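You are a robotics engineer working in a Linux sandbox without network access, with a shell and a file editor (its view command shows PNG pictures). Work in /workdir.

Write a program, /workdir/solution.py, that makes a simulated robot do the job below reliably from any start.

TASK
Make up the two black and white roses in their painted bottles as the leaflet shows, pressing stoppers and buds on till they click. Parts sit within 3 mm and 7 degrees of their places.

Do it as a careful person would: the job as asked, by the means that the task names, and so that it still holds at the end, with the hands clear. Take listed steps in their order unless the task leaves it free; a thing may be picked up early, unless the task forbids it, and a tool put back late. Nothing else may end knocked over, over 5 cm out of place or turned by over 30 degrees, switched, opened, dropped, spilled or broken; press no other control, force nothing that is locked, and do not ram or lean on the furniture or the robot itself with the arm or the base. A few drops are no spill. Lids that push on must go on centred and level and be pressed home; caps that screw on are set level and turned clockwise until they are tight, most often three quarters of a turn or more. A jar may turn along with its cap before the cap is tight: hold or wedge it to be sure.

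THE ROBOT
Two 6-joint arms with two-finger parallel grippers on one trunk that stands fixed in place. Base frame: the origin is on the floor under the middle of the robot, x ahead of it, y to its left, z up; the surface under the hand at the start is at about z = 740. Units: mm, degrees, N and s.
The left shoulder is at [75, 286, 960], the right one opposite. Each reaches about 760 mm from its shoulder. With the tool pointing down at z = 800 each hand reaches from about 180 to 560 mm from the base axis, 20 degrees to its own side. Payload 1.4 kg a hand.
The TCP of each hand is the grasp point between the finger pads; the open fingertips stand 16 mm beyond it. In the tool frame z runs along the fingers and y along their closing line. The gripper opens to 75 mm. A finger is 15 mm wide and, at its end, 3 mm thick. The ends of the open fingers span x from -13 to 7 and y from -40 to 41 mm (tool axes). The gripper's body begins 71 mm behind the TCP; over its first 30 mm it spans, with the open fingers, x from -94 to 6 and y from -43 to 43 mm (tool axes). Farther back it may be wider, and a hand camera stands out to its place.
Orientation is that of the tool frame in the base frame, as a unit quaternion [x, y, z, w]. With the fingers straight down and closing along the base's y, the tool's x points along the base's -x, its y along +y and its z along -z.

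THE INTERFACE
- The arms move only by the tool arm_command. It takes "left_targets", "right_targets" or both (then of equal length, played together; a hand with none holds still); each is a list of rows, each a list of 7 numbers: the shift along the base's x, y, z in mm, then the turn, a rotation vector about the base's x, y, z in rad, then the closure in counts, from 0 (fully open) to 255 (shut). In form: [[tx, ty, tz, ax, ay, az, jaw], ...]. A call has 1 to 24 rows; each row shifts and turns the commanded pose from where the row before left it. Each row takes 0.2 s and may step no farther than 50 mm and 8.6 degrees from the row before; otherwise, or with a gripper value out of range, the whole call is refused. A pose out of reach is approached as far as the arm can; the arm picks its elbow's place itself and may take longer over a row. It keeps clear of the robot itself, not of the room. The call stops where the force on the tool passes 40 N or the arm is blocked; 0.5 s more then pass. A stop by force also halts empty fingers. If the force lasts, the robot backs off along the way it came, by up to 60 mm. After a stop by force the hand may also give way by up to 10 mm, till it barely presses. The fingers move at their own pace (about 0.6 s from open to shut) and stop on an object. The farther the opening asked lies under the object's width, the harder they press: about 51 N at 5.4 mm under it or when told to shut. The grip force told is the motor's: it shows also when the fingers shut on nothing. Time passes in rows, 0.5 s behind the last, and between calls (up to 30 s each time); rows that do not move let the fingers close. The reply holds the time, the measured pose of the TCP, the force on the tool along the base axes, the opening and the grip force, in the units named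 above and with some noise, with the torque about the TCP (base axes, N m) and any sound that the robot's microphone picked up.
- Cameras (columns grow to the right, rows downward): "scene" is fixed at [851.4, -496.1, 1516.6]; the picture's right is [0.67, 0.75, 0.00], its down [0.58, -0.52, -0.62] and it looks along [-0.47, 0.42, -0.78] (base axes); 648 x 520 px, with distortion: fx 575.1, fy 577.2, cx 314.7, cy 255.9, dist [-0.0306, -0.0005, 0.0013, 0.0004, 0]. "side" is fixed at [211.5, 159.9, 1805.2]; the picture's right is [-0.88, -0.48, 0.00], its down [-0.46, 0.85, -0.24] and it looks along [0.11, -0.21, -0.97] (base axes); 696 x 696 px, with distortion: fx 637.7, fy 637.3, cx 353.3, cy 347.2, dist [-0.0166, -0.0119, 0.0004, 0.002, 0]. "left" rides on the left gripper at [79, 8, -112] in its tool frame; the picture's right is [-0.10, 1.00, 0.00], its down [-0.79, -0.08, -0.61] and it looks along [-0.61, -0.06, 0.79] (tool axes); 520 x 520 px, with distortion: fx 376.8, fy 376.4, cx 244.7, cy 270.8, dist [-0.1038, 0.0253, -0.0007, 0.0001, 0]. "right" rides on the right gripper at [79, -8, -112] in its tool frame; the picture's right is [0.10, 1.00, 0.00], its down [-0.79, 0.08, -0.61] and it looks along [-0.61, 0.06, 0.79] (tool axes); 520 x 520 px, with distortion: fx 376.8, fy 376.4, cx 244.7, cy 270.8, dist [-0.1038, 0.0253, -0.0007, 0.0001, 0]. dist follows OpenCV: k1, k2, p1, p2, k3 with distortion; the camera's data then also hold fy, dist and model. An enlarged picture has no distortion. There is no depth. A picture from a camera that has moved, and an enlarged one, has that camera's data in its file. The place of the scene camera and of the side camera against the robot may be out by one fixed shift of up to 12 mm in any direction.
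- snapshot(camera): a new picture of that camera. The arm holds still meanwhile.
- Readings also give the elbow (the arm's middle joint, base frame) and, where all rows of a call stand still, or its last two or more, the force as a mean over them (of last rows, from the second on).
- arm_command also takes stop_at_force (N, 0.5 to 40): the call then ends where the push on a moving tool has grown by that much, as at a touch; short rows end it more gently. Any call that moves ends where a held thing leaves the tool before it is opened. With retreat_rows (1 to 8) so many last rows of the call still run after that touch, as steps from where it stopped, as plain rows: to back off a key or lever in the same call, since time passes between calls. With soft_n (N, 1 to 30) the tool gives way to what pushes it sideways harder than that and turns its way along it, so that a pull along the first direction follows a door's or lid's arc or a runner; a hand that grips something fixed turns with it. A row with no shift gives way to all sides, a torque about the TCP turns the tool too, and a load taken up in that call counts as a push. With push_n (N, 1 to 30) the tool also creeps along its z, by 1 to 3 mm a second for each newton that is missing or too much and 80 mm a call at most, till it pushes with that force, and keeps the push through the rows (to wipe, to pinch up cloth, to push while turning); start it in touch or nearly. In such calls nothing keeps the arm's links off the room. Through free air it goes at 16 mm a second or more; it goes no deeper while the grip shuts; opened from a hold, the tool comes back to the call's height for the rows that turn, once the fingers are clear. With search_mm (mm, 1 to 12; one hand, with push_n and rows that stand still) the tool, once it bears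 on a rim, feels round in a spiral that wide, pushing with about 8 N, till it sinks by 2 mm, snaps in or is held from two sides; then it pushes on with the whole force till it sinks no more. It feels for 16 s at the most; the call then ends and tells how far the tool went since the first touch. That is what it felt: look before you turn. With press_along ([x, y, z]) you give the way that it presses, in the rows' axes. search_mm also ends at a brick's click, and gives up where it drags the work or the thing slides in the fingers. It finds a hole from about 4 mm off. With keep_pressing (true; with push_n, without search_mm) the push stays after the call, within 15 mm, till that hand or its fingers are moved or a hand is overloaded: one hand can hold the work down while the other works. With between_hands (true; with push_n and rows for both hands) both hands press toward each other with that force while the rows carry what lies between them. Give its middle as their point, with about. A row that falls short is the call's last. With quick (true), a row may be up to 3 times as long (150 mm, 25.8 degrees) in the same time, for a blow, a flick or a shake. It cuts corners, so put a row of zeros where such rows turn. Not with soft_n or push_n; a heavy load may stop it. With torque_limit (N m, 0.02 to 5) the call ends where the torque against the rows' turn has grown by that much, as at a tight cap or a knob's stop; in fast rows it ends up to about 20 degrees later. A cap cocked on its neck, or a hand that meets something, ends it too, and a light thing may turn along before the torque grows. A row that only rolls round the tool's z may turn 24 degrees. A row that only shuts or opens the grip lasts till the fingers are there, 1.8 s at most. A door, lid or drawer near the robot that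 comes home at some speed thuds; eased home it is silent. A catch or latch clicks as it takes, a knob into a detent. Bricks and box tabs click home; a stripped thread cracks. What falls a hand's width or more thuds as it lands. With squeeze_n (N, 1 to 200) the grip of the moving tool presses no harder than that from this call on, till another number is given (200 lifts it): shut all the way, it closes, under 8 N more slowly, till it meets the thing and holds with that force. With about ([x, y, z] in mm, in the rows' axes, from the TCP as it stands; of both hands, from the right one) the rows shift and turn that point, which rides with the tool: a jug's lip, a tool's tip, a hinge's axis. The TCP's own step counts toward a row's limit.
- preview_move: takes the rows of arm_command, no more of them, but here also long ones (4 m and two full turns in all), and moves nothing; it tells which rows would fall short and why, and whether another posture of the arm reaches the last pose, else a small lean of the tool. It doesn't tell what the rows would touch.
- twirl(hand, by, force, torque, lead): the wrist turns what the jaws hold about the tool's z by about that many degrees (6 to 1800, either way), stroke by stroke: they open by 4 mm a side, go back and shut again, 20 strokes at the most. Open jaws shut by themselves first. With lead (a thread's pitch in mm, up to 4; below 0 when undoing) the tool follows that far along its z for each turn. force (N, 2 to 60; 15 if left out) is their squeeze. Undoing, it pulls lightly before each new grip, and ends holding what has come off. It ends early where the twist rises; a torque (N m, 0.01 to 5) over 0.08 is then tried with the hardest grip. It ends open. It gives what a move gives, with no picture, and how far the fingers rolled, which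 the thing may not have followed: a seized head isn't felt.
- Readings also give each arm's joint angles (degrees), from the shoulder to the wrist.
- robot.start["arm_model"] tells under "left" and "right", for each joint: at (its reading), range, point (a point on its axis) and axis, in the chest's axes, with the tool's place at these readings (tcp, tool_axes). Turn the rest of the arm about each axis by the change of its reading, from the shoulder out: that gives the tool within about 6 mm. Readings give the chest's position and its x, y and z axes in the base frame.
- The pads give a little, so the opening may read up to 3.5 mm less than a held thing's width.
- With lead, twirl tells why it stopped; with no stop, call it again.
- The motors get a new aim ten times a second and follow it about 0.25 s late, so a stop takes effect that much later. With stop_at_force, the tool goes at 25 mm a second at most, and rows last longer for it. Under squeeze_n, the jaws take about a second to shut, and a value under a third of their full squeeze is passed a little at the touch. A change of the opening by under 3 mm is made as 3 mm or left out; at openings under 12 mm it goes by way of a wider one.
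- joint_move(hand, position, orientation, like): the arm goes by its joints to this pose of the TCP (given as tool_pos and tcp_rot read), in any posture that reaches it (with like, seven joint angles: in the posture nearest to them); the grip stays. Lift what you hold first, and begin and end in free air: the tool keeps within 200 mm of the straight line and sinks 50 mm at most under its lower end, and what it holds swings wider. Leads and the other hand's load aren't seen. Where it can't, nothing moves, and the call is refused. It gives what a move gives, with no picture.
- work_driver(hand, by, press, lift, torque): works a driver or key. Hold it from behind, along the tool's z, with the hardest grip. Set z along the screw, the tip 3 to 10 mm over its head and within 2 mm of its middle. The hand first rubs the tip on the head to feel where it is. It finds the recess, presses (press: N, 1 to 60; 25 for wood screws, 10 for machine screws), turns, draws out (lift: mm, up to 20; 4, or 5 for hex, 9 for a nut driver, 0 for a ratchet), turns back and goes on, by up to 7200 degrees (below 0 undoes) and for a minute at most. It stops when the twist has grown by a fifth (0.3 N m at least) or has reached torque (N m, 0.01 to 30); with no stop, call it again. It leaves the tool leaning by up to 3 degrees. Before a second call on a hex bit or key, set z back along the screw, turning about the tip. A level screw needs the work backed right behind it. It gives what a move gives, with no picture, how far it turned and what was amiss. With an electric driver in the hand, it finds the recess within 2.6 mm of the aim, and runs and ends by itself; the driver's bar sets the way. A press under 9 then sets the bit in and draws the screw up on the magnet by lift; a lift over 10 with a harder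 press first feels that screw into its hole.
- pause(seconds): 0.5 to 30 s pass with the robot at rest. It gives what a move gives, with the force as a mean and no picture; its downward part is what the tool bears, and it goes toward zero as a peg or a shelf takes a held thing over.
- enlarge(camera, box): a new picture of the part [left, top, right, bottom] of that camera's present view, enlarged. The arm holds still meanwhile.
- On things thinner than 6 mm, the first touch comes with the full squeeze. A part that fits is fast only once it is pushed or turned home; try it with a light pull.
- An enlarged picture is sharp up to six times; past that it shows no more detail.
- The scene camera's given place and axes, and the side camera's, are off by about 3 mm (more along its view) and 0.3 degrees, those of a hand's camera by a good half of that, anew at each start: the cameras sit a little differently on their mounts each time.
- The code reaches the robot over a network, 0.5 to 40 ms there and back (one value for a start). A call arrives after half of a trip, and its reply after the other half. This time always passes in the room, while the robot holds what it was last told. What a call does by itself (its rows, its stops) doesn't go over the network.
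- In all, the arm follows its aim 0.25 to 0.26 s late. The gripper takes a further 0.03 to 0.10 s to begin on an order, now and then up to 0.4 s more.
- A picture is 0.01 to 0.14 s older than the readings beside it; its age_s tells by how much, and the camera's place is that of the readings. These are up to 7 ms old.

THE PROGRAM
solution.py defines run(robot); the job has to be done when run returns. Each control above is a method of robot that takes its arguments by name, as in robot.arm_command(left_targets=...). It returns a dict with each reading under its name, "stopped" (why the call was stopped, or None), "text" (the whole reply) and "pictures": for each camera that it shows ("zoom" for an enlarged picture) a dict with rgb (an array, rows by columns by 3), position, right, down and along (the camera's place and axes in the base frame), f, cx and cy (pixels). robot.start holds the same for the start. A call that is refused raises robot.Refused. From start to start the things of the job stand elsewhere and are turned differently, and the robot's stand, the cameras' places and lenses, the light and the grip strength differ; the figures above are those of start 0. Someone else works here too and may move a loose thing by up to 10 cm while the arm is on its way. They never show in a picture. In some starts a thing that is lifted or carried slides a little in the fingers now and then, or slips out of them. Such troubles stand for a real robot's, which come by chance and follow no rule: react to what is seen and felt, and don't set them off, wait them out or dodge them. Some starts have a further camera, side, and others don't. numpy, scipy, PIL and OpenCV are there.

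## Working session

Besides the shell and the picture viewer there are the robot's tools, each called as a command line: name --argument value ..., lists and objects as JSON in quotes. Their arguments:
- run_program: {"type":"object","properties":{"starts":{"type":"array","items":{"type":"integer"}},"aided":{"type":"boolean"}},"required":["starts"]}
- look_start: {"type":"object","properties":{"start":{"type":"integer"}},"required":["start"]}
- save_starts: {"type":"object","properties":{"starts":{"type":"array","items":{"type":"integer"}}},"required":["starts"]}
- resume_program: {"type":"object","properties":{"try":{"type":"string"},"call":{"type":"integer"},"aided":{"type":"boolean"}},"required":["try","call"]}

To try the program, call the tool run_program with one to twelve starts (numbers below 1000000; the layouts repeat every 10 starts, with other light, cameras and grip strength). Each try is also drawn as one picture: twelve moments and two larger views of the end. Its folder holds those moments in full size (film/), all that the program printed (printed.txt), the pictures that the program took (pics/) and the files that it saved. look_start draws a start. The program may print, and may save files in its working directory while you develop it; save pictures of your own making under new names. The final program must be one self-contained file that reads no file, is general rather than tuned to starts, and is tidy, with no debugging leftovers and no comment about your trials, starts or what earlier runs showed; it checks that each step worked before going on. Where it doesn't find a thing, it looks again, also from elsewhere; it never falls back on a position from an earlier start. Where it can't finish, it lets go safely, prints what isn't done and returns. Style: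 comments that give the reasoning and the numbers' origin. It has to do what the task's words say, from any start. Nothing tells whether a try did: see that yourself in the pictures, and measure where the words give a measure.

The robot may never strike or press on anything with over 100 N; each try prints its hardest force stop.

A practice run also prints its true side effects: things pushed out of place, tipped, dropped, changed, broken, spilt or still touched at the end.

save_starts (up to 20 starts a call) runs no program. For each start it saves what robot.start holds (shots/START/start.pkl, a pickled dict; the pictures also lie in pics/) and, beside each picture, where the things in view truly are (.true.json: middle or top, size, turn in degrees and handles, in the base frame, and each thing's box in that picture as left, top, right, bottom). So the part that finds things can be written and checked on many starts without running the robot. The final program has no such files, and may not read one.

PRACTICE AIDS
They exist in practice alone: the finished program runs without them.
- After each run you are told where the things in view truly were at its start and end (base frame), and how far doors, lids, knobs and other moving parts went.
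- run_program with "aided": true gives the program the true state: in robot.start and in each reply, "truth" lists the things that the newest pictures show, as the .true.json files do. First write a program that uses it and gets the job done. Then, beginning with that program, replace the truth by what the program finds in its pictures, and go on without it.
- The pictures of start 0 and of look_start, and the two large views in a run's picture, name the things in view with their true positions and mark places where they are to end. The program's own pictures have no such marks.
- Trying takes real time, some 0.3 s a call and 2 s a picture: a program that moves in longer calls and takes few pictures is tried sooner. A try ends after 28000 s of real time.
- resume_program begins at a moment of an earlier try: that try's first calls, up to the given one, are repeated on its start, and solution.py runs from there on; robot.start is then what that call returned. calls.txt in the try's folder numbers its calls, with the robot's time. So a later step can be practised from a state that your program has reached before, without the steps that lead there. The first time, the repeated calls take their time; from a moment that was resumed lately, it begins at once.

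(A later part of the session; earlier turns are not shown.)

```bash
cd /workdir && cat src/a_geom.py src/b_arm.py src/c_move.py
```

```text
"""Make up the pair of bottle roses as the leaflet shows."""
import itertools
from functools import cached_property

import cv2
import numpy as np
from scipy import ndimage
from scipy.linalg import block_diag
from scipy.spatial import ConvexHull
from scipy.spatial.transform import Rotation

X, Y, Z = np.eye(3)


class Trouble(Exception):
    """A step did not work out; the message says what was seen or felt."""


class Click(Exception):
    """The part in the hand has been heard to snap home; whatever move is under way ends."""


# --------------------------------------------------------------------------------------
# Geometry.  Poses are 4 x 4 matrices in mm; angles are in degrees; arrays may be stacked.
# --------------------------------------------------------------------------------------

def norm(v):
    return np.linalg.norm(v, axis=-1)


def unit(v):
    v = np.asarray(v, float)
    return v / np.maximum(norm(v), 1e-12)[..., None]


def turn(rotvec):
    """Rotation matrices for rotation vectors given in degrees."""
    v = np.radians(np.asarray(rotvec, float))
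    return Rotation.from_rotvec(v.reshape(-1, 3)).as_matrix().reshape(v.shape + (3,))


def about(axis, angle):
    return turn(np.asarray(angle, float)[..., None] * axis)


def turn_of(R):
    """Rotation vectors in degrees for rotation matrices."""
    return np.degrees(Rotation.from_matrix(R.reshape(-1, 3, 3)).as_rotvec()).reshape(R.shape[:-1])


def angle(a, b):
    return np.degrees(np.arccos(np.clip((unit(a) * unit(b)).sum(-1), -1, 1)))


def pose(R=np.eye(3), p=(0, 0, 0)):
    R, p = np.asarray(R, float), np.asarray(p, float)
    T = np.zeros(np.broadcast_shapes(R.shape[:-2], p.shape[:-1]) + (4, 4))
    T[..., :3, :3], T[..., :3, 3], T[..., 3, 3] = R, p, 1
    return T


def inv(T):
    R = np.swapaxes(T[..., :3, :3], -1, -2)
    return pose(R, -(R @ T[..., :3, 3:])[..., 0])


def carry(T, points):
    """Points (n x 3, or one) taken through one pose or a stack of them."""
    points = np.asarray(points, float)
    if points.ndim == 1:
        return T[..., :3, :3] @ points + T[..., :3, 3]
    return points @ np.swapaxes(T[..., :3, :3], -1, -2) + T[..., None, :3, 3]


def nudged(T, step):
    """T shifted by step[:3] and turned about its own origin by step[3:], along world axes."""
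    step = np.asarray(step, float)
    return pose(turn(step[..., 3:]) @ T[..., :3, :3], T[..., :3, 3] + step[..., :3])


def shifted(T, shift):
    return pose(T[..., :3, :3], T[..., :3, 3] + shift)


def step_to(A, B):
    """The step for which nudged(A, step) is B."""
    R = B[..., :3, :3] @ np.swapaxes(A[..., :3, :3], -1, -2)
    return np.concatenate([B[..., :3, 3] - A[..., :3, 3], turn_of(R)], -1)


def swing(a, b):
    """The shortest rotation that takes direction a to direction b."""
    axis = np.cross(a, b)
    axis = np.where(norm(axis)[..., None] < 1e-9, np.cross(a, X + 0.37 * Y), axis)
    return turn(unit(axis) * angle(a, b)[..., None])


def grid(*axes):
    """All combinations of the given values, one flat array for each axis."""
    return [g.ravel() for g in np.meshgrid(*axes, indexing="ij")]


# Hues as log(red / green) and log(blue / green), measured in balanced pictures. Light and shade
# hardly change them. Black and white are both grey, and differ in brightness.
HUES = [("grey", 0.0, 0.0), ("grey", 0.05, -0.06), ("pink", 0.23, 0.14), ("blue", -0.18, 0.08),
        ("green", -0.38, -0.42), ("green", -0.28, -0.5), ("green", -0.23, -0.27), ("green", -0.18, -0.55),
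        ("yellow", 0.04, -0.36), ("wood", 0.2, -0.27), ("wood", 0.3, -0.42), ("wood", 0.13, -0.22),
        ("mat", -0.41, -0.14), ("mat", -0.2, -0.09)]
GRIPPER_GREY = np.array([58.7, 57.0, 55.0])         # its colour when the marble is a neutral 210


class View:
    """A picture without distortion, together with the pose of its camera."""

    def __init__(self, picture, T, arm):
        self.K = np.array([[picture["f"], 0, picture["cx"]],
                           [0, picture.get("fy", picture["f"]), picture["cy"]], [0, 0, 1.0]])
        self.rgb = np.ascontiguousarray(picture["rgb"], np.uint8)
        if "dist" in picture:
            self.rgb = cv2.undistort(self.rgb, self.K, np.asarray(picture["dist"], float))
        self.T, self.f = T, self.K[0, 0]
        self.size = np.array(self.rgb.shape[1::-1])
        self.arm, self.q = arm, arm.q
        self.screens = arm.solids()     # bodies of the robot that stand in this view
        self.doubt = 0.8                # mm that it may be off sideways, as calibration leaves it

    @property
    def eye(self):
        return self.T[:3, 3]

    def project(self, points):
        """Pixels and depths of world points."""
        p = (points - self.eye) @ self.T[:3, :3] @ self.K.T
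        return p[..., :2] / np.maximum(p[..., 2:], 1.0), p[..., 2]

    def rays(self, pixels):
        ones = np.ones(np.shape(pixels)[:-1] + (1,))
        return np.concatenate([pixels, ones], -1) @ np.linalg.inv(self.K).T @ self.T[:3, :3].T

    def on_plane(self, pixels, z):
        rays = self.rays(pixels)
        return self.eye + rays * (z - self.eye[2]) / np.minimum(rays[..., 2:], -1e-6)

    def inside(self, pixels, margin=2):
        return ((pixels >= margin) & (pixels < self.size - 1 - margin)).all(-1)

    def cover(self, solids):
        """A mask of the pixels that the solids cover."""
        mask = np.zeros(self.rgb.shape[:2], np.uint8)
        for solid in solids:
            pixels, depth = self.project(solid.corners)
            if (depth > 5).sum() >= 3:
                outline = cv2.convexHull(np.clip(pixels[depth > 5], -1e4, 1e4).astype(np.float32))
                cv2.fillConvexPoly(mask, outline.round().astype(np.int32), 1)
        return mask

    @cached_property
    def clear(self):
        """A mask of the pixels that are well clear of the robot."""
        grow = 2 * int(self.f / 60) + 1
        return 1 - cv2.dilate(self.cover(self.screens), np.ones((grow, grow), np.uint8))

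    @cached_property
    def shades(self):
        """For each pixel the nearest of the HUES, and its brightness."""
        rgb = cv2.GaussianBlur(self.rgb.astype(np.float32), (0, 0), 0.8) * self.arm.balance.astype(np.float32)
        red, green, blue = cv2.split(np.log(rgb + 8))
        hue = np.argmin([(red - green - a) ** 2 + (blue - green - b) ** 2 for _, a, b in HUES], 0)
        light = rgb.max(2)
        # Black takes on the tint of the wood beside it, but no shadow makes the wood that dark.
        return np.where((light < 42) & (red > green), 0, hue).astype(np.uint8), light.astype(np.uint8)

    def mask(self, colour, leeway=0):
        """The pixels of that colour. Leeway lets black and white overlap, for unusual exposures,
        and takes in the yellow that a thin leaf gives when it is blurred with the wood."""
        hue, light = self.shades
        if colour in ("black", "white"):
            return self.mask("grey") & (light < 80 + leeway if colour == "black" else light >= 80 - leeway)
        names = ("green", "yellow") if colour == "green" and leeway else (colour,)
        return np.array([name in names for name, _, _ in HUES])[hue]

    @cached_property
    def slopes(self):
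        """Squared slopes of the log colours (xx, xy, yy), so that edges on black count like others."""
        level = cv2.GaussianBlur(np.log(self.rgb.astype(np.float32) + 18), (0, 0), 0.9)
        dy, dx = np.gradient(level, axis=(0, 1))
        slopes = np.dstack([(dx * dx).sum(2), (dx * dy).sum(2), (dy * dy).sum(2)])
        grain = np.sqrt(np.median(slopes[..., 0] + slopes[..., 2]))
        return slopes / np.float32(max(0.025, 3 * grain) ** 2)


def camera_pose(picture):
    axes = np.array([picture["right"], picture["down"], picture["along"]]).T
    return pose(Rotation.from_matrix(axes).as_matrix(), picture["position"])


def sample(image, pixels):
    """Bilinear samples of an image at an array of pixels."""
    flat = np.asarray(pixels, np.float32).reshape(-1, 2)
    padded = np.concatenate([flat, np.zeros((-len(flat) % 256 or 256, 2), np.float32)])
    out = cv2.remap(image, padded.reshape(-1, 256, 2), None, cv2.INTER_LINEAR,
                    borderMode=cv2.BORDER_REPLICATE)
    return out.reshape((-1,) + image.shape[2:])[:len(flat)].reshape(pixels.shape[:-1] + image.shape[2:])


# --------------------------------------------------------------------------------------
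# The arms.  Joint vectors hold the six real joints as they are read: base, shoulder,
# elbow, wrist pitch, wrist swing, roll.
# --------------------------------------------------------------------------------------

OPEN = 75.0                                 # the widest opening of the fingers
REAL_JOINTS = [0, 1, 3, 4, 5, 6]            # the third of the seven that are told is rigid
PARKED = np.array([-25, -5, 95, 75, 90, -25.0])     # out to its own side, high over the bench
FLIP = np.diag([-1.0, 1.0, -1.0])           # the tool's axes when it points straight down


class Chain:
    """Forward and inverse kinematics of one arm. The lengths are those of arm_model."""

    LINKS = np.array([264.0, 252.24, 74.0])     # upper arm, forearm, wrist
    KINK = 13.76                                # the forearm's chord rises 60 mm in 245 mm
    SHOULDER = 20.0                             # ahead of the base joint's axis
    TCP = np.array([-44.0, 0.0, -166.3])        # from where swing and roll axes cross

    def __init__(self, side, base=np.zeros(6), links=np.zeros(3)):
        self.side = side
        self.base = self.home = nudged(pose(p=[60, 300 * side, 960]), base)
        self.links = self.LINKS + links

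    def frames(self, q):
        """The tool's pose, and for each joint a point on its axis and that axis."""
        q = np.moveaxis(np.asarray(q, float), -1, 0)
        yaw = self.base[:3, :3] @ about(Z, -self.side * q[0])
        shoulder = self.base[:3, 3] + self.SHOULDER * yaw[..., 0]
        elbow = shoulder + self.links[0] * (yaw @ about(Y, q[1]))[..., 2]
        wrist = elbow + self.links[1] * (yaw @ about(Y, q[1] + q[2] - 90 - self.KINK))[..., 0]
        pitch = yaw @ about(Y, q[1] + q[2] + q[3] - 180)
        cross = wrist - self.links[2] * pitch[..., 2]
        R = pitch @ about(X, self.side * (q[4] - 90)) @ about(Z, self.side * q[5])
        points = [self.base[:3, 3] + 0 * shoulder, shoulder, elbow, wrist, cross, cross]
        axes = [-self.side * yaw[..., 2], yaw[..., 1], yaw[..., 1], yaw[..., 1],
                self.side * pitch[..., 0], self.side * R[..., 2]]
        return pose(R @ FLIP, cross + R @ self.TCP), np.stack(points, -2), np.stack(axes, -2)

    def forward(self, q):
        return self.frames(q)[0]

    def jacobian(self, q, point=None):
        """Shift of a point on the tool (the TCP if none) and turn, per degree of each joint."""
        T, points, axes = self.frames(q)
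        point = T[:3, 3] if point is None else point
        return np.vstack([np.radians(np.cross(axes, point - points)).T, axes.T])

    def inverse(self, T):
        """Joints for tool poses, elbow up; NaN where the pose is too far away."""
        T = inv(self.base) @ T
        R = T[..., :3, :3] @ FLIP
        cross = T[..., :3, 3] - R @ self.TCP
        yaw = np.degrees(np.arctan2(cross[..., 1], cross[..., 0]))
        M = about(Z, -yaw) @ R
        pitch = np.arctan2(M[..., 0, 2], M[..., 2, 2])
        upper, fore, wrist = self.links
        out = norm(cross[..., :2]) - self.SHOULDER + wrist * np.sin(pitch)
        up = cross[..., 2] + wrist * np.cos(pitch)
        with np.errstate(invalid="ignore"):
            bend = np.arccos((out ** 2 + up ** 2 - upper ** 2 - fore ** 2) / (2 * upper * fore))
        lean = np.degrees(np.arctan2(out, up) - np.arctan2(fore * np.sin(bend), upper + fore * np.cos(bend)))
        elbow = np.degrees(bend) + self.KINK
        return np.stack([-self.side * yaw, lean, elbow, np.degrees(pitch) + 180 - lean - elbow,
                         90 - self.side * np.degrees(np.arcsin(np.clip(M[..., 1, 2], -1, 1))),
                         self.side * np.degrees(np.arctan2(M[..., 1, 0], M[..., 1, 1]))], -1)


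class Errors:
    """How the true arm differs from what its motors read. Each entry: usual value, spread."""

    PRIOR = {
        "zero": ([0] * 6, [1, 1, 1.5, 3, 3, 3]),                      # joint zeros, degrees
        "base": ([0] * 6, [7, 7, 4, 0.4, 0.6, 0.4]),                  # mm and degrees
        "links": ([0] * 3, [1.5] * 3),                                # mm
        "mount": ([0] * 6, [2, 2, 2, 0.25, 0.25, 0.25]),              # the camera on the hand
        "sag": ([0, 0.11, -0.15, 0.8, 0.9, 0], [1e-3, 0.06, 0.08, 0.25, 0.5, 1e-3]),  # degrees per N m
        "gain": ([0, -0.55, 0, 0, 0, 0], [0.15, 0.3, 0.25, 0.3, 0.2, 0.05]),       # degrees per radian
    }
    MEAN, SPREAD = (np.concatenate(column).astype(float) for column in zip(*PRIOR.values()))
    MIDDLE = np.array([25, 20, 90, 60, 90, 0])
    MASSES = [1.5, 1.0, 0.45, 0.4, 0.8]         # kg, estimates for the links from the upper arm out

    def __init__(self, side, mount, values=MEAN):
        ends = np.cumsum([len(mean) for mean, _ in self.PRIOR.values()])
        self.zero, base, links, shift, self.sag, self.gain = np.split(values, ends[:-1])
        self.values, self.chain, self.mount = values, Chain(side, base, links), nudged(mount, shift)

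    def bend(self, q):
        """True minus read joint angles."""
        T, points, axes = self.chain.frames(q)
        middles = [(points[..., i, :] + points[..., i + 1, :]) / 2 for i in (1, 2, 3, 4)]
        middles.append(carry(T, [-35, 0, -100]))
        torque = np.zeros(np.shape(q))
        for i, (middle, mass) in enumerate(zip(middles, self.MASSES)):
            lever = (middle[..., None, :] - points[..., :i + 2, :]) / 1000
            torque[..., :i + 2] += (np.cross(lever, -9.81 * mass * Z) * axes[..., :i + 2, :]).sum(-1)
        return self.zero + self.sag * torque + self.gain * np.radians(q - self.MIDDLE)

    def tool(self, q):
        return self.chain.forward(q + self.bend(q))

    def joints(self, T):
        """The readings at which the tool truly has the pose T."""
        true = self.chain.inverse(T)
        safe = np.nan_to_num(true)
        return true - self.bend(safe - self.bend(safe))


class Arm:
    """One arm: what it was told, what it reads, and where it truly is."""

    # A joint comes to rest this far behind its command (degrees), going down and going up, with
    # the hand 400 mm out; the shoulder's friction grows with each 100 mm more.
    LAG = np.array([[0.50, 1.35, 0.90, 0.72, 0.73, 0.66], [0.53, 1.02, 0.66, 0.68, 0.75, 0.68]])
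    LAG_GROWTH = np.outer([0.3, 0.18], np.eye(6)[1])
    # A motor takes up its gear's play, and so reads this much too far, once its command leads by
    # about the second row's degrees. Both were measured by the shift of the hand's pictures.
    PLAY, PLAY_WIDTH = np.array([[0.17, 0.05, 0.04, 0.12, 0.12, 0.1], [0.13, 1.0, 0.8, 0.5, 0.5, 0.5]])
    # Degrees that each motor's loop gives to one N m (80 and 10 N m per radian), and that its gear adds.
    GIVE, FLEX = np.array([0.72] * 3 + [5.7] * 3), np.array([0.1] * 3 + [0.85] * 3)
    SLIP = np.array([0.15, 0.2, 0.4, 0.15, 0.06, 0.1])      # the scatter of one small step, degrees

    def __init__(self, robot, name):
        self.robot, self.name = robot, name
        self.side = 1 if name == "left" else -1
        self.ideal = Chain(self.side)
        model = robot.start["arm_model"][name]
        self.limits = np.array(model["range"], float)[REAL_JOINTS]
        self.q = np.array(model["at"], float)[REAL_JOINTS]
        self.told, self.jaw = self.q.copy(), 0
        self.other, self.held, self.held_gap = None, None, 0.0
        self.calls = 0                  # since its command was last set outright
        self.balance = np.ones(3)       # gains that take the colour cast out of its camera's pictures
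        self.lens = robot.start["pictures"][name]
        self.given_mount = inv(self.ideal.forward(self.q)) @ camera_pose(self.lens)
        self.errors = Errors(self.side, self.given_mount)
        self.read(robot.start)

    def read(self, reply):
        """Take in a reply. Joints come in tenths of a degree; the tool's pose refines them."""
        coarse = np.array(reply[self.name + "_joint angles"], float)[REAL_JOINTS]
        tool = pose(Rotation.from_quat(reply[self.name + "_tcp_rot"]).as_matrix(), reply[self.name + "_tool_pos"])
        noise = np.array([0.1] * 3 + [0.04] * 3 + [0.03] * 6)
        rows = np.vstack([self.ideal.jacobian(coarse), np.eye(6)]) / noise[:, None]
        misfit = np.r_[step_to(self.ideal.forward(coarse), tool), np.zeros(6)] / noise
        q = coarse + np.linalg.lstsq(rows, misfit, rcond=None)[0]
        self.q = q - self.PLAY * np.tanh((self.told - q) / self.PLAY_WIDTH)
        self.gap = reply[self.name + "_finger_gap"]
        self.grip = reply[self.name + "_finger_force"]
        self.force = np.array(reply[self.name + "_contact_force"], float)

    @property
    def tool(self):
        return self.errors.tool(self.q)

    @property
    def parked(self):
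        return np.abs(self.q - PARKED).max() < 4

    def trim(self, correction=None):
        """Move the arm's model so that it agrees with the pictures just here; with None, undo that."""
        chain = self.errors.chain
        chain.base = chain.home if correction is None else correction @ chain.base

    def play(self, path, rest=0, pace=1.0, **options):
        """Command the joints along a path, then stand still for so many rows. False if cut short."""
        joints = [self.told]
        for q in path:
            ends = self.ideal.forward(np.linspace(joints[-1], q, 9))
            steps = step_to(ends[:-1], ends[1:])
            # A row may step 50 mm and 8.6 degrees; stay well under both.
            count = len(steps) * max(norm(steps[:, :3]).max() / 42, norm(steps[:, 3:]).max() / 7.5) / pace
            joints.extend(np.linspace(joints[-1], q, max(1, int(np.ceil(count))) + 1)[1:])
        joints = np.array(joints + [joints[-1]] * rest)
        poses = self.ideal.forward(joints)
        steps = step_to(poses[:-1], poses[1:])
        rows = [[*map(float, s[:3]), *map(float, np.radians(s[3:])), int(self.jaw)] for s in steps]
        for first in range(0, len(rows), 24):
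            reply = self.robot.arm_command(**{self.name + "_targets": rows[first:first + 24]}, **options)
            self.told = joints[min(first + 24, len(rows))]
            self.read(reply)
            self.other.read(reply)          # an idle arm creeps toward its command
            self.calls += 1
            cut_short = reply["stopped"] or "out of reach" in reply["text"]
            if cut_short:
                note("cut short", why=str(reply["stopped"]), force=self.force)
                self.take_up()
                self.other.take_up()
            if self.held:
                self.mind_load(reply["text"])
            if cut_short:
                return False
        return True

    def mind_load(self, text):
        part = self.held
        if self.gap < max(0.2 * self.held_gap, 1.5):
            self.held, part.last_seen, part.T, part.grip = None, self.tool[:3, 3], None, None
            raise Trouble("the %s slipped out of the fingers" % part)
        if self.gap < 0.75 * self.held_gap - 1:
            self.held_gap = self.gap
            raise Trouble("the %s slid in the fingers to where it is thinner" % part)
        if part.pressing and any(sound in text.partition("heard")[2] for sound in ("snap", "click")):
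            raise Click

    def take_up(self):
        """Set the command outright to where the arm is. A call that ends early leaves that of both
        arms somewhere unknown, and over many small steps it strays by some thousandths of a degree each."""
        self.told, self.calls = self.centred(), 0
        T = self.ideal.forward(self.told)
        try:
            self.read(self.robot.joint_move(hand=self.name, position=T[:3, 3].tolist(),
                                            orientation=Rotation.from_matrix(T[:3, :3]).as_quat().tolist(),
                                            like=np.insert(self.told, 2, 0).tolist()))
        except self.robot.Refused:
            pass

    def set_gap(self, gap, rest=4, **options):
        self.jaw = int(round(255 * (1 - np.clip(gap, 0, OPEN) / OPEN)))
        self.play([], rest, **options)

    def lags(self, q):
        out = norm(self.ideal.forward(q)[..., :2, 3] - self.ideal.base[:2, 3])
        return self.LAG + self.LAG_GROWTH * (out[..., None, None] - 400) / 100

    def centred(self):
        """The command that leaves every joint in the middle of its friction band."""
        down, up = self.lags(self.q)
        return self.q + (up - down) / 2

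    def relax(self, rest=1):
        """Take the load off whatever the tool bears on, and keep the joints from creeping."""
        self.play(np.linspace(self.told, self.centred(), 3)[1:], rest)

    def effect(self, point):
        """How a point on the tool shifts and turns with each joint."""
        return self.errors.chain.jacobian(self.q + self.errors.bend(self.q), point)

    def go(self, path, rest=4, **options):
        """Run along the waypoints, each commanded far enough ahead, and come to rest at the last."""
        path = np.array(path)
        ways, lags = np.clip(np.diff(path, axis=0, prepend=[self.q]) / 0.1, -1, 1), self.lags(path)
        leads = ways * np.where(ways > 0, lags[:, 1], lags[:, 0])
        return self.play([self.q + leads[0], *(path + leads)], rest, **options)

    def line_to(self, goal, start=None, spacing=8.0):
        """The postures along the straight line of the tool to the goal."""
        start = self.tool if start is None else start
        step = step_to(start, goal)
        count = int(max(norm(step[:3]) / spacing, norm(step[3:]) / 3)) + 1
        return self.errors.joints(nudged(start, np.linspace(0, 1, count + 1)[1:, None] * step))

    def glide(self, goal, rest=3, spacing=8.0, **options):
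        """Move the tool straight to the goal, at most so many mm a row."""
        path = self.line_to(goal, spacing=spacing)
        if np.isnan(path).any():
            raise Trouble("the %s arm cannot reach that far" % self.name)
        return self.go(path, rest, **options)

    def settle(self, goal, point, within, turned_within=(2.5, 2.5, 2.5), way_on=Z, tries=14):
        """Work the tool toward the goal till a point on it is within so many mm along x, y and z.

        The joints stick and slip, so small steps are made by short pulses of the command, and the
        friction that each joint meets here is learnt on the way. The wrist steps most finely and
        makes up for the rest. A miss along way_on counts as a miss in height only.
        """
        scale = np.diag(1 / np.r_[np.ones(3) * within, turned_within])
        scale[:2, 2] = -scale[:2, :2] @ way_on[:2] / way_on[2]
        if self.calls > 60:
            self.take_up()
        middle, usual = self.centred(), self.lags(self.q).mean(0)
        band = np.tile(usual, (2, 1))
        choices = np.array(list(itertools.product((0, 1), repeat=6)))[1:]
        luck = np.random.default_rng(0).normal(size=(100, 1, 6))
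        for _ in range(tries):
            tool, start = self.tool, self.q
            miss = scale @ np.r_[carry(goal, point) - carry(tool, point), step_to(tool, goal)[3:]]
            if max(norm(miss[:2]), np.abs(miss[2:]).max()) < 1:
                return True
            # Among all sets of joints, move the one that is likeliest to end within the bounds.
            weight = np.array([1, 1, 1, 1.6, 1.6, 1.6])
            effect, miss = scale @ self.effect(carry(tool, point)) * weight[:, None], miss * weight
            steps = np.linalg.pinv(effect * choices[:, None]) @ miss * choices
            made = steps + luck * (self.SLIP + 0.1 * np.abs(steps)) * choices
            left = miss - made @ effect.T
            want = steps[np.argmax((1 / (1 + norm(left[..., :2]) ** 6 + (left[..., 2:] ** 6).sum(-1))).mean(0))]
            way = np.sign(want)
            sides = (way > 0).astype(int), np.arange(6)
            middle = np.where(way, self.centred(), middle)
            push = want + way * band[sides]
            # The motors' lag passes on little more than half of a pulse that lasts one row.
            short = np.abs(want) < 0.35
            rows = [middle + np.where(short, 0, push * share) for share in (0.6, 1)] if not short.all() else []
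            self.play(rows + [middle + np.where(short, 1.8 * push, push), middle + want], 1)
            band[sides] += 0.7 * np.clip((want - (self.q - start)) * way, -0.2, np.where(short, 0.2, 0.5))
            band = np.clip(band, 0.6 * usual, 1.6 * usual)
            middle = np.where((way != 0) | (np.abs(self.centred() - middle) > 0.6 * usual), self.centred(), middle)
        return False

    def dip(self, point, depth):
        """Lower a point on the tool by the shoulder alone, for then no other joint can stick or jump.
        Returns how far it sank. If it meets something, it bears on that with 4 N at most."""
        height, middle, shoulder = carry(self.tool, point)[2], self.centred(), np.eye(6)[1]
        per_mm, band = -1 / self.effect(carry(self.tool, point))[2, 1], self.lags(self.q).mean(0)
        for extra in (1, 3.5, 6, 8.5):          # the arm gives about 2 mm to each newton
            self.play(np.linspace(self.told, middle + shoulder * (band + (depth + extra) * per_mm), 4)[1:], 2)
            sunk = height - carry(self.tool, point)[2]
            if sunk > depth - 1:
                break
        return sunk

    def push_down(self, point, most):
        """Bear straight down on a point, harder and harder up to so many N, and ease off again.

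        A lower command alone would also shove sideways, the wrist being so much softer than the
        arm. So each joint is commanded ahead by what it gives under its share of the force, and
        the wrist steers against any drift that remains.
        """
        start, rest, effect = self.q, self.centred(), self.effect(point)[:3]
        torque, steer = np.degrees(-effect[2]) / 1000, np.zeros(6)
        flexed = effect @ (torque * self.FLEX)          # how the tool seems to move with each newton
        note("press", levers=torque * 1000, q=start)
        for force in np.arange(4, most + 1, 2.0):
            whole = self.play([rest + steer + force * torque * (self.GIVE + self.FLEX)], 1)
            moved = effect @ (self.q - start)
            drift = (moved - np.clip(moved[2] / flexed[2], 0, force - 4) * flexed)[:2]
            note("push", force=force, felt=self.force, moved=moved, drift=drift, steer=steer[3:5])
            if not whole or norm(drift) > 8:
                break
            steer[3:5] -= 0.7 * np.linalg.solve(effect[:2, 3:5], drift - unit(drift) * min(norm(drift), 1.0))
        self.play(np.linspace(self.told, rest, 6)[1:], 1)

    def solids(self):
        tool = self.tool
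        return [solid.at(tool) for solid in finger_solids(self.gap) + HAND_SOLIDS]

    def vantages(self, targets, distances, rng):
        """Random postures that put each target into the upper part of the camera's picture, clear
        of the fingers. Returns them (NaN if out of reach) and the camera's poses."""
        count, mount = len(targets), self.errors.mount
        along = unit(rng.normal(size=(count, 3)))
        along[:, 2] = -np.abs(along[:, 2])
        in_camera = np.c_[rng.uniform(-0.3, 0.3, count), rng.uniform(-0.48, -0.22, count), np.ones(count)]
        R = turn(along * rng.uniform(-180, 180, (count, 1))) @ swing(in_camera @ mount[:3, :3].T, along)
        eyes = targets - along * rng.uniform(*distances, (count, 1))
        T = pose(R, eyes - R @ mount[:3, 3])
        return self.errors.joints(T), T @ mount

    def look(self, point=None, width=None):
        """A picture from the hand's camera: all of it, or so many mm wide round a point."""
        T = self.tool @ self.errors.mount
        if point is None:
            picture = self.robot.snapshot(camera=self.name)["pictures"][self.name]
        else:
            lens, seen = self.lens, carry(inv(T), point)
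            flat = seen[:2] / seen[2]
            middle = lens["f"] * flat * (1 + lens["dist"][0] * flat @ flat) + [lens["cx"], lens["cy"]]
            size = np.array(lens["rgb"].shape[1::-1])
            # Past six times an enlargement shows no more detail.
            half = int(np.clip(lens["f"] * width / seen[2] / 2, size.min() / 12, size.min() / 2 - 2))
            middle = np.clip(middle, half, size - half - 1).astype(int)
            corners = [int(c) for c in (*(middle - half), *(middle + half))]
            picture = self.robot.enlarge(camera=self.name, box=corners)["pictures"]["zoom"]
        return View(picture, T, self)
```

```bash
cd /workdir && cat src/d_solid.py src/e_plan.py src/f_calib.py
```

```text
# --------------------------------------------------------------------------------------
# Solids, for keeping clear of things and for knowing what hides what.
# --------------------------------------------------------------------------------------

class Solid:
    """A convex solid, held as its corners and its bounding planes."""

    def __init__(self, corners, planes=None):
        self.corners = np.asarray(corners, float)
        if planes is None:
            planes = ConvexHull(self.corners).equations
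            planes = planes[np.unique(planes.round(3), axis=0, return_index=True)[1]]
        self.planes = planes
        self.low, self.high = self.corners.min(0), self.corners.max(0)

    def at(self, T):
        return Solid(carry(T, self.corners), self.planes @ inv(T))

    def distance(self, points):
        """Signed distance; beside an edge it is on the short side, which is the safe one."""
        return (points @ self.planes[:, :3].T + self.planes[:, 3]).max(-1)

    def hides(self, eye, points, margin=0.0):
        """Which lines of sight pass through the solid, grown by the margin."""
        start = self.planes[:, :3] @ eye + self.planes[:, 3] - margin
        slope = (points - eye) @ self.planes[:, :3].T
        cut = -start / np.where(np.abs(slope) < 1e-9, 1e-9, slope)
        enter = np.where(slope < -1e-9, cut, 0).max(-1)
        leave = np.where(slope >= -1e-9, cut, 1).min(-1)
        return np.maximum(enter, 0) < np.minimum(leave, 1)


def box(xs, ys, zs):
    return Solid(list(itertools.product(xs, ys, zs)))


def ring(radius, z, count=12, centre=(0, 0)):
    around = np.linspace(0, 2 * np.pi, count, endpoint=False)
    return np.c_[centre[0] + radius * np.cos(around), centre[1] + radius * np.sin(around), np.full(count, z)]


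def turned(profile, centre=(0, 0), count=12):
    """The convex solid of revolution round z through the (radius, z) pairs."""
    return Solid(np.vstack([ring(r, z, count, centre) for r, z in profile]))


def clearance(solids, points, radii, far=30.0):
    """The least gap (up to far) between any solid and spheres; points: (..., spheres, 3)."""
    flat = points.reshape(-1, 3)
    reach = np.broadcast_to(radii, points.shape[:-1]).ravel()
    gap = np.full(len(flat), far, float)
    if len(flat):
        x, y, z = np.ascontiguousarray(flat.T)
        pad = far + np.max(radii)
        low, high = flat.min(0) - pad, flat.max(0) + pad
        for solid in solids:
            if (solid.low > high).any() or (solid.high < low).any():
                continue
            a, b = solid.low - pad, solid.high + pad
            near = np.flatnonzero((z < b[2]) & (z > a[2]) & (y > a[1]) & (y < b[1]) & (x > a[0]) & (x < b[0]))
            gap[near] = np.minimum(gap[near], solid.distance(flat[near]) - reach[near])
    return gap.reshape(points.shape[:-1]).min(-1)


# The gripper in its tool frame, measured in the other hand's pictures. A finger is a
# triangle with a straight edge on the camera's side, and it thickens toward its root.
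TIP = 16.0
FINGER_DEPTH = [0, 32, 57, 75, 84]                  # from the tip
FINGER_THICK = [2.2, 7.4, 17, 24, 24]
FINGER_BACK = [-5.5, -35, -60, -94, -94]            # x of the slanted edge
FINGER_FRONT = 6.0


def finger_solids(gap):
    out = []
    for side in (1, -1):
        cuts = [[(x, side * (gap / 2 + y), TIP - d) for x in (back, FINGER_FRONT) for y in (0, thick)]
                for d, thick, back in zip(FINGER_DEPTH, FINGER_THICK, FINGER_BACK)]
        out += [Solid(cuts[0] + cuts[1]), Solid(cuts[1] + cuts[2]), Solid(cuts[2] + cuts[3] + cuts[4])]
    return out


HAND_SOLIDS = [box((-96, 8), (-45, 45), (-97, -66)), turned([(32, -95), (32, -215)], (-44, 0))]


def hand_spheres(gap, side):
    """Spheres (x, y, z, radius) that fill the fingers, the gripper's body and its camera."""
    out = []
    for depth in (1.2, 4, 8, 13, 19, 26, 34, 43, 53, 64, 75):
        r = np.interp(depth, FINGER_DEPTH, FINGER_THICK) / 2 + 0.02 * depth
        back = np.interp(depth, FINGER_DEPTH, FINGER_BACK)
        for x in np.linspace(back + 0.8 * r, FINGER_FRONT - 0.8 * r, 3 if depth < 10 else 5):
            out += [(x, s * (gap / 2 + r), TIP - depth, r) for s in (1, -1)]
    out += [(x, y, -82, 19) for x in (-81, -56, -32, -7) for y in (-30, 0, 30)]
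    out += [(-44, 0, z, 34) for z in (-110, -140, -170)] + [(-82, 0, -105, 18)]
    out += [(x, 4 * side, -128, 14) for x in (5, 30, 55)] + [(88, 8 * side, -123, 30)]
    return np.array(out, float)


def link_spheres(chain, q):
    """Centres (..., n, 3) and radii of spheres round the upper arm, forearm and wrist."""
    _, points, axes = chain.frames(q)
    shoulder, elbow, wrist, cross = (points[..., i, :] for i in (1, 2, 3, 4))
    centres = [shoulder + (elbow - shoulder) * 0.8]
    centres += [elbow + (wrist - elbow) * t for t in np.linspace(0, 1, 6)]
    centres += [(wrist + cross) / 2, cross + 45 * chain.side * axes[..., 4, :]]
    return np.stack(centres, -2), np.array([42, 62, 58, 52, 48, 45, 45, 48, 42.0])


# The robot's own shelf, post and shoulders, with the room that its controller demands round them.
TRUNK = [box((-70, 178), (-410, 410), (830, 905)), box((-70, 115), (-95, 95), (0, 840)),
         turned([(42, 890), (42, 1900)], (-30, 0)), *(turned([(85, 890), (85, 1020)], (65, y)) for y in (300, -300))]

# --------------------------------------------------------------------------------------
# Free space and paths.
# --------------------------------------------------------------------------------------

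class Space:
    """What one arm, with a given opening and load, has to keep clear of."""

    SPARE = 3.0         # degrees kept from the joints' ends: a command runs ahead of its joint

    def __init__(self, arm, solids, other=None, gap=None, load=None, others_way=()):
        self.arm, self.solids = arm, TRUNK + list(solids)
        self.hand = hand_spheres(max(arm.gap, OPEN * (1 - arm.jaw / 255)) if gap is None else gap, arm.side)
        if load is not None:
            self.hand = np.vstack([self.hand, np.c_[load, np.full(len(load), 1.0)]])
        self.other = None
        if other is not None:
            postures = np.array([other.q, *others_way])
            centres, sizes = Space(other, []).spheres(postures)
            self.other = centres.reshape(-1, 3), np.tile(sizes, len(postures))

    def spheres(self, q):
        errors = self.arm.errors
        true = q + errors.bend(q)
        links, radii = link_spheres(errors.chain, true)
        hand = carry(errors.chain.forward(true), self.hand[:, :3])
        return np.concatenate([hand, links], -2), np.r_[self.hand[:, 3], radii]

    def within_limits(self, q):
        low, high = self.arm.limits.T
        with np.errstate(invalid="ignore"):
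            # With the elbow nearly straight, small moves of the tool need big ones of the joints.
            return ((q > low + self.SPARE) & (q < high - self.SPARE)).all(-1) & (q[..., 2] > 40)

    def gaps(self, q, far=30.0):
        """The clearance in each of the postures q (n x 6); -99 where the joints cannot go."""
        out = np.full(len(q), -99.0)
        valid = np.flatnonzero(self.within_limits(q))
        for rows in np.array_split(valid, len(valid) // 400 + 1) if len(valid) else []:
            points, radii = self.spheres(q[rows])
            out[rows] = clearance(self.solids, points, radii, far)
            if self.other is not None:
                out[rows] = np.minimum(out[rows], self.gaps_to_other(points, radii))
        return out

    def gaps_to_other(self, points, radii):
        centres, sizes = self.other
        near = ((centres > points.min((0, 1)) - 150) & (centres < points.max((0, 1)) + 150)).all(1)
        if not near.any():
            return np.inf
        # The controller demands some 30 mm more between the arms than these spheres need, so every
        # other sphere will do.
        points, radii = points[:, ::-2], radii[::-2]
        centres, sizes = centres[near][::-2], sizes[near][::-2]
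        square = (points ** 2).sum(-1)[..., None] + (centres ** 2).sum(-1) - 2 * points @ centres.T
        return (np.sqrt(np.maximum(square, 0)) - sizes - radii[:, None]).min((1, 2)) - 35

    def line(self, a, b):
        """Postures from a to b, so close together that no point of the hand moves over some 10 mm."""
        sweep = np.abs(b - a) @ [8, 8, 7, 4, 3, 2]
        return np.linspace(a, b, int(sweep / 14) + 2)

    def path(self, goal, rng, margin=14.0):
        """Waypoints to the goal: a straight line of the joints if that is free, else two random trees."""
        start = self.arm.q
        low, high = self.arm.limits.T
        start = np.clip(start, low + self.SPARE + 0.1, high - self.SPARE - 0.1)
        start[2] = max(start[2], 40.1)
        ends = np.array([start, goal])
        end_gaps = self.gaps(ends)

        def free_part(a, b):
            """The free postures from a toward b. Near its ends a path may be as tight as they are."""
            line = self.line(a, b)
            away = np.abs(line[:, None] - ends) @ [8, 8, 7, 4, 3, 2]
            need = np.minimum(margin, (end_gaps - 0.5 + 0.1 * away).min(1))
            blocked = np.flatnonzero(self.gaps(line, margin + 1) < need)
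            return (line, True) if not len(blocked) else (line[:blocked[0]], False)

        if end_gaps[1] < -50:
            raise Trouble("the %s arm cannot reach that far" % self.arm.name)
        if free_part(start, goal)[1]:
            return [goal]
        trees = [[[start]], [[goal]]]
        for count in range(900):
            own, far = trees[count % 2], trees[1 - count % 2]
            aim = start + (goal - start) * rng.uniform() + rng.normal([0, -10, -8, 5, 0, 0], [18, 15, 18, 20, 20, 25])
            branch = min(own, key=lambda b: norm(b[-1] - aim))
            if count % 6 > 3:
                # Out of a narrow place the tool gets best by a straight shift, mostly upward.
                branch = own[rng.integers(len(own))]
                aim = self.arm.errors.joints(shifted(self.arm.errors.tool(branch[-1]), rng.normal([0, 0, 45], 40)))
                if np.isnan(aim).any():
                    continue
            line, _ = free_part(branch[-1], aim)
            if len(line) < 5:
                continue
            own.append(branch + [line[-3]])
            match = min(far, key=lambda b: norm(b[-1] - own[-1][-1]))
            if free_part(own[-1][-1], match[-1])[1]:
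                way = own[-1] + match[::-1]
                way = way[::-1] if count % 2 else way
                short = [0]
                while short[-1] < len(way) - 1:
                    i = short[-1]
                    short.append(next(j for j in range(len(way) - 1, i, -1) if j == i + 1 or free_part(way[i], way[j])[1]))
                return [way[i] for i in short[1:]]
        raise Trouble("no free path for the %s arm" % self.arm.name)


# --------------------------------------------------------------------------------------
# Calibration. The hands truly lie millimetres and degrees from where they are read, but the
# difference is a smooth function of the joints (see Errors). It is found by following
# features of the bench through the hands' pictures.
# --------------------------------------------------------------------------------------

BASE_TOP = 777.0


def feature_tracks(views):
    """Features seen in three views or more, as arrays of view, track and pixel."""
    sift = cv2.SIFT_create(700, contrastThreshold=0.012, enable_precise_upscale=True)
    found = []
    for view in views:
        keys, codes = sift.detectAndCompute(cv2.cvtColor(view.rgb, cv2.COLOR_RGB2GRAY), view.clear)
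        pixels = np.array([key.pt for key in keys]).reshape(-1, 2)
        spots = view.on_plane(pixels, 760)
        keep = (spots[:, 0] > 230) & (spots[:, 0] < 1000) & (np.abs(spots[:, 1]) < 700)
        codes = np.zeros((0, 128), np.float32) if codes is None else codes[keep]
        found.append((pixels[keep], np.sqrt(codes / codes.sum(1, keepdims=True)), spots[keep, :2]))
    parent = {}

    def root(node):
        while parent.setdefault(node, node) != node:
            node = parent[node]
        return node

    for i, j in itertools.combinations(range(len(views)), 2):
        (pa, ca, sa), (pb, cb, sb) = found[i], found[j]
        if min(len(pa), len(pb)) < 14:
            continue
        # Uncalibrated, the two rays of one feature meet the bench some centimetres apart.
        apart = (sa ** 2).sum(1)[:, None] + (sb ** 2).sum(1) - 2 * sa @ sb.T
        like = np.where(apart < 130 ** 2, ca @ cb.T, 0)
        best, (second, first) = like.argmax(1), np.partition(like, -2, axis=1)[:, -2:].T
        good = (1 - first < 0.55 * (1 - second)) & (first > 0.87) & (like.argmax(0)[best] == np.arange(len(pa)))
        pairs = np.flatnonzero(good)
        if len(pairs) >= 14:
            _, agree = cv2.findFundamentalMat(pa[pairs], pb[best[pairs]], cv2.FM_RANSAC, 1.0, 0.99, 500)
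            if agree is not None and agree.sum() >= 12:
                for a in pairs[agree.ravel() > 0]:
                    parent[root((i, a))] = root((j, best[a]))
    tracks = {}
    for node in list(parent):
        tracks.setdefault(root(node), []).append(node)
    tracks = [t for t in tracks.values() if len(t) >= 3 and len({v for v, _ in t}) == len(t)]
    if len(tracks) < 100:
        raise Trouble("too few features of the bench to calibrate the arms")
    rows = [(v, k, *found[v][0][n]) for k, track in enumerate(tracks) for v, n in track]
    rows = np.array(rows)
    return rows[:, 0].astype(int), rows[:, 1].astype(int), rows[:, 2:]


def flat_patch(points, slope, tolerance, within):
    """The biggest set of points on one plane of about that slope (degrees); its mask and normal."""
    rng = np.random.default_rng(0)
    a, b, c = points[rng.integers(len(points), size=(3, 1500))]
    normals = unit(np.cross(b - a, c - a))
    normals *= np.where(normals[:, 2:] < 0, -1, 1)
    on = np.abs(normals @ points.T - (normals * a).sum(1)[:, None]) < tolerance
    on &= (np.abs(angle(normals, Z) - slope) < within)[:, None] & (norm(normals) > 0.5)[:, None]
    on = on[on.sum(1).argmax()]
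    if on.sum() < 12:
        return on, None
    normal = np.linalg.svd(points[on] - points[on].mean(0), full_matrices=False)[2][2]
    return on, normal * np.sign(normal[2])


def adjust(arms, views, tracks):
    """Bundle adjustment of the cameras' poses, tied to the arms' models. Returns the features' places."""
    which, track, pixels = tracks
    count, size = len(views), len(Errors.MEAN)
    T = np.array([view.T for view in views])
    K = np.array([view.K for view in views])[which]
    spots = np.array([views[v].on_plane(p, 765) for v, p in zip(which, pixels)])
    points = np.array([np.median(spots[track == k], 0) for k in range(track.max() + 1)])
    unmodelled = np.array([0.35] * 3 + [0.06] * 3)      # what the model leaves over: mm, degrees
    marble = np.zeros(len(points), bool)
    for step in range(32):
        offset = points[track] - T[which, :3, 3]
        seen = np.einsum("nij,nkj,nk->ni", K, T[which, :3, :3], offset)
        depth = np.maximum(seen[:, 2:], 30)
        misfit = seen[:, :2] / depth - pixels
        by_point = (K[:, :2] - (seen[:, :2] / depth)[..., None] * Z) @ np.swapaxes(T[which, :3, :3], 1, 2)
        by_point /= depth[..., None]
        by_camera = np.concatenate([-by_point, np.radians(np.cross(by_point, offset[:, None]))], 2)
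        # Wrong matches fade out as the scale of the robust weight shrinks to the pixel noise.
        weight = 1 / (1 + (misfit ** 2).sum(1) / max(0.6, 30 * 0.7 ** step) ** 2) / 0.5 ** 2
        by_both = np.concatenate([by_camera, by_point], 2)
        blocks = np.einsum("n,nki,nkj->nij", weight, by_both, by_both)
        pulls = np.einsum("n,nki,nk->ni", weight, by_both, misfit)
        own, pull = np.zeros((count, 6, 6)), np.zeros((count, 6))
        firm, drag = np.tile(1e-4 * np.eye(3), (len(points), 1, 1)), np.zeros((len(points), 3))
        link = np.zeros((len(points), count, 6, 3))
        np.add.at(own, which, blocks[:, :6, :6])
        np.add.at(pull, which, pulls[:, :6])
        np.add.at(firm, track, blocks[:, 6:, 6:])
        np.add.at(drag, track, pulls[:, 6:])
        if step in (16, 22):
            # The arms alone do not tell what is level. The veined top of the base does.
            near = (np.abs(points - [420, 0, BASE_TOP]) < [110, 170, 12]).all(1)
            marble[near] = flat_patch(points[near], 0, 0.6, 4)[0]
        firm[marble, 2, 2] += 1 / 0.4 ** 2
        drag[marble, 2] += (points[marble, 2] - BASE_TOP) / 0.4 ** 2
        link[track, which] = blocks[:, :6, 6:]
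        link, soft = link.reshape(len(points), -1, 3), np.linalg.inv(firm)
        H, g = np.zeros((6 * count + 2 * size,) * 2), np.zeros(6 * count + 2 * size)
        H[:6 * count, :6 * count] = block_diag(*own) - np.tensordot(link @ soft, link, ([0, 2], [0, 2]))
        g[:6 * count] = pull.ravel() - np.einsum("pij,pj->i", link @ soft, drag)
        for n, arm in enumerate(arms):
            mine = [i for i, view in enumerate(views) if view.arm is arm]
            q = np.array([views[i].q for i in mine])
            trials = arm.errors.values + np.vstack([np.zeros(size), 0.01 * np.eye(size)])
            models = [Errors(arm.side, arm.given_mount, values) for values in trials]
            gaps = np.array([step_to(m.tool(q) @ m.mount, T[mine]) / unmodelled for m in models])
            rows = np.zeros((6 * len(mine) + size, len(g)))
            columns = 6 * count + n * size + np.arange(size)
            rows[:-size, columns] = (gaps[1:] - gaps[0]).reshape(size, -1).T / 0.01
            rows[np.arange(6 * len(mine)), (6 * np.array(mine)[:, None] + np.arange(6)).ravel()] = \
                np.tile(1 / unmodelled, len(mine))
            rows[-size:, columns] = np.diag(1 / Errors.SPREAD)
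            H += rows.T @ rows
            g += rows.T @ np.r_[gaps[0].ravel(), (arm.errors.values - Errors.MEAN) / Errors.SPREAD]
        change = -np.linalg.solve(H, g)
        T = nudged(T, change[:6 * count].reshape(-1, 6))
        points -= np.einsum("pij,pj->pi", soft, drag + change[:6 * count] @ link)
        for arm, part in zip(arms, change[6 * count:].reshape(2, size)):
            arm.errors = Errors(arm.side, arm.given_mount, arm.errors.values + part)
    for view, placed in zip(views, T):
        view.screens = [solid.at(placed @ inv(view.T)) for solid in view.screens]
        view.T = placed
    sound = np.bincount(track[norm(misfit) < 1], minlength=len(points)) >= 3
    return points[sound & (np.trace(soft, axis1=1, axis2=2) < 3.0 ** 2)]



def balance_colours(arms, views):
    """Each hand's camera always sees its own grey gripper, which serves as a grey card."""
    for arm in arms:
        greys = [view.rgb[cv2.erode(view.cover(view.screens), np.ones((15, 15), np.uint8)) > 0].mean(0)
                 for view in views if view.arm is arm]
        arm.balance = GRIPPER_GREY / np.median(greys, 0)
```

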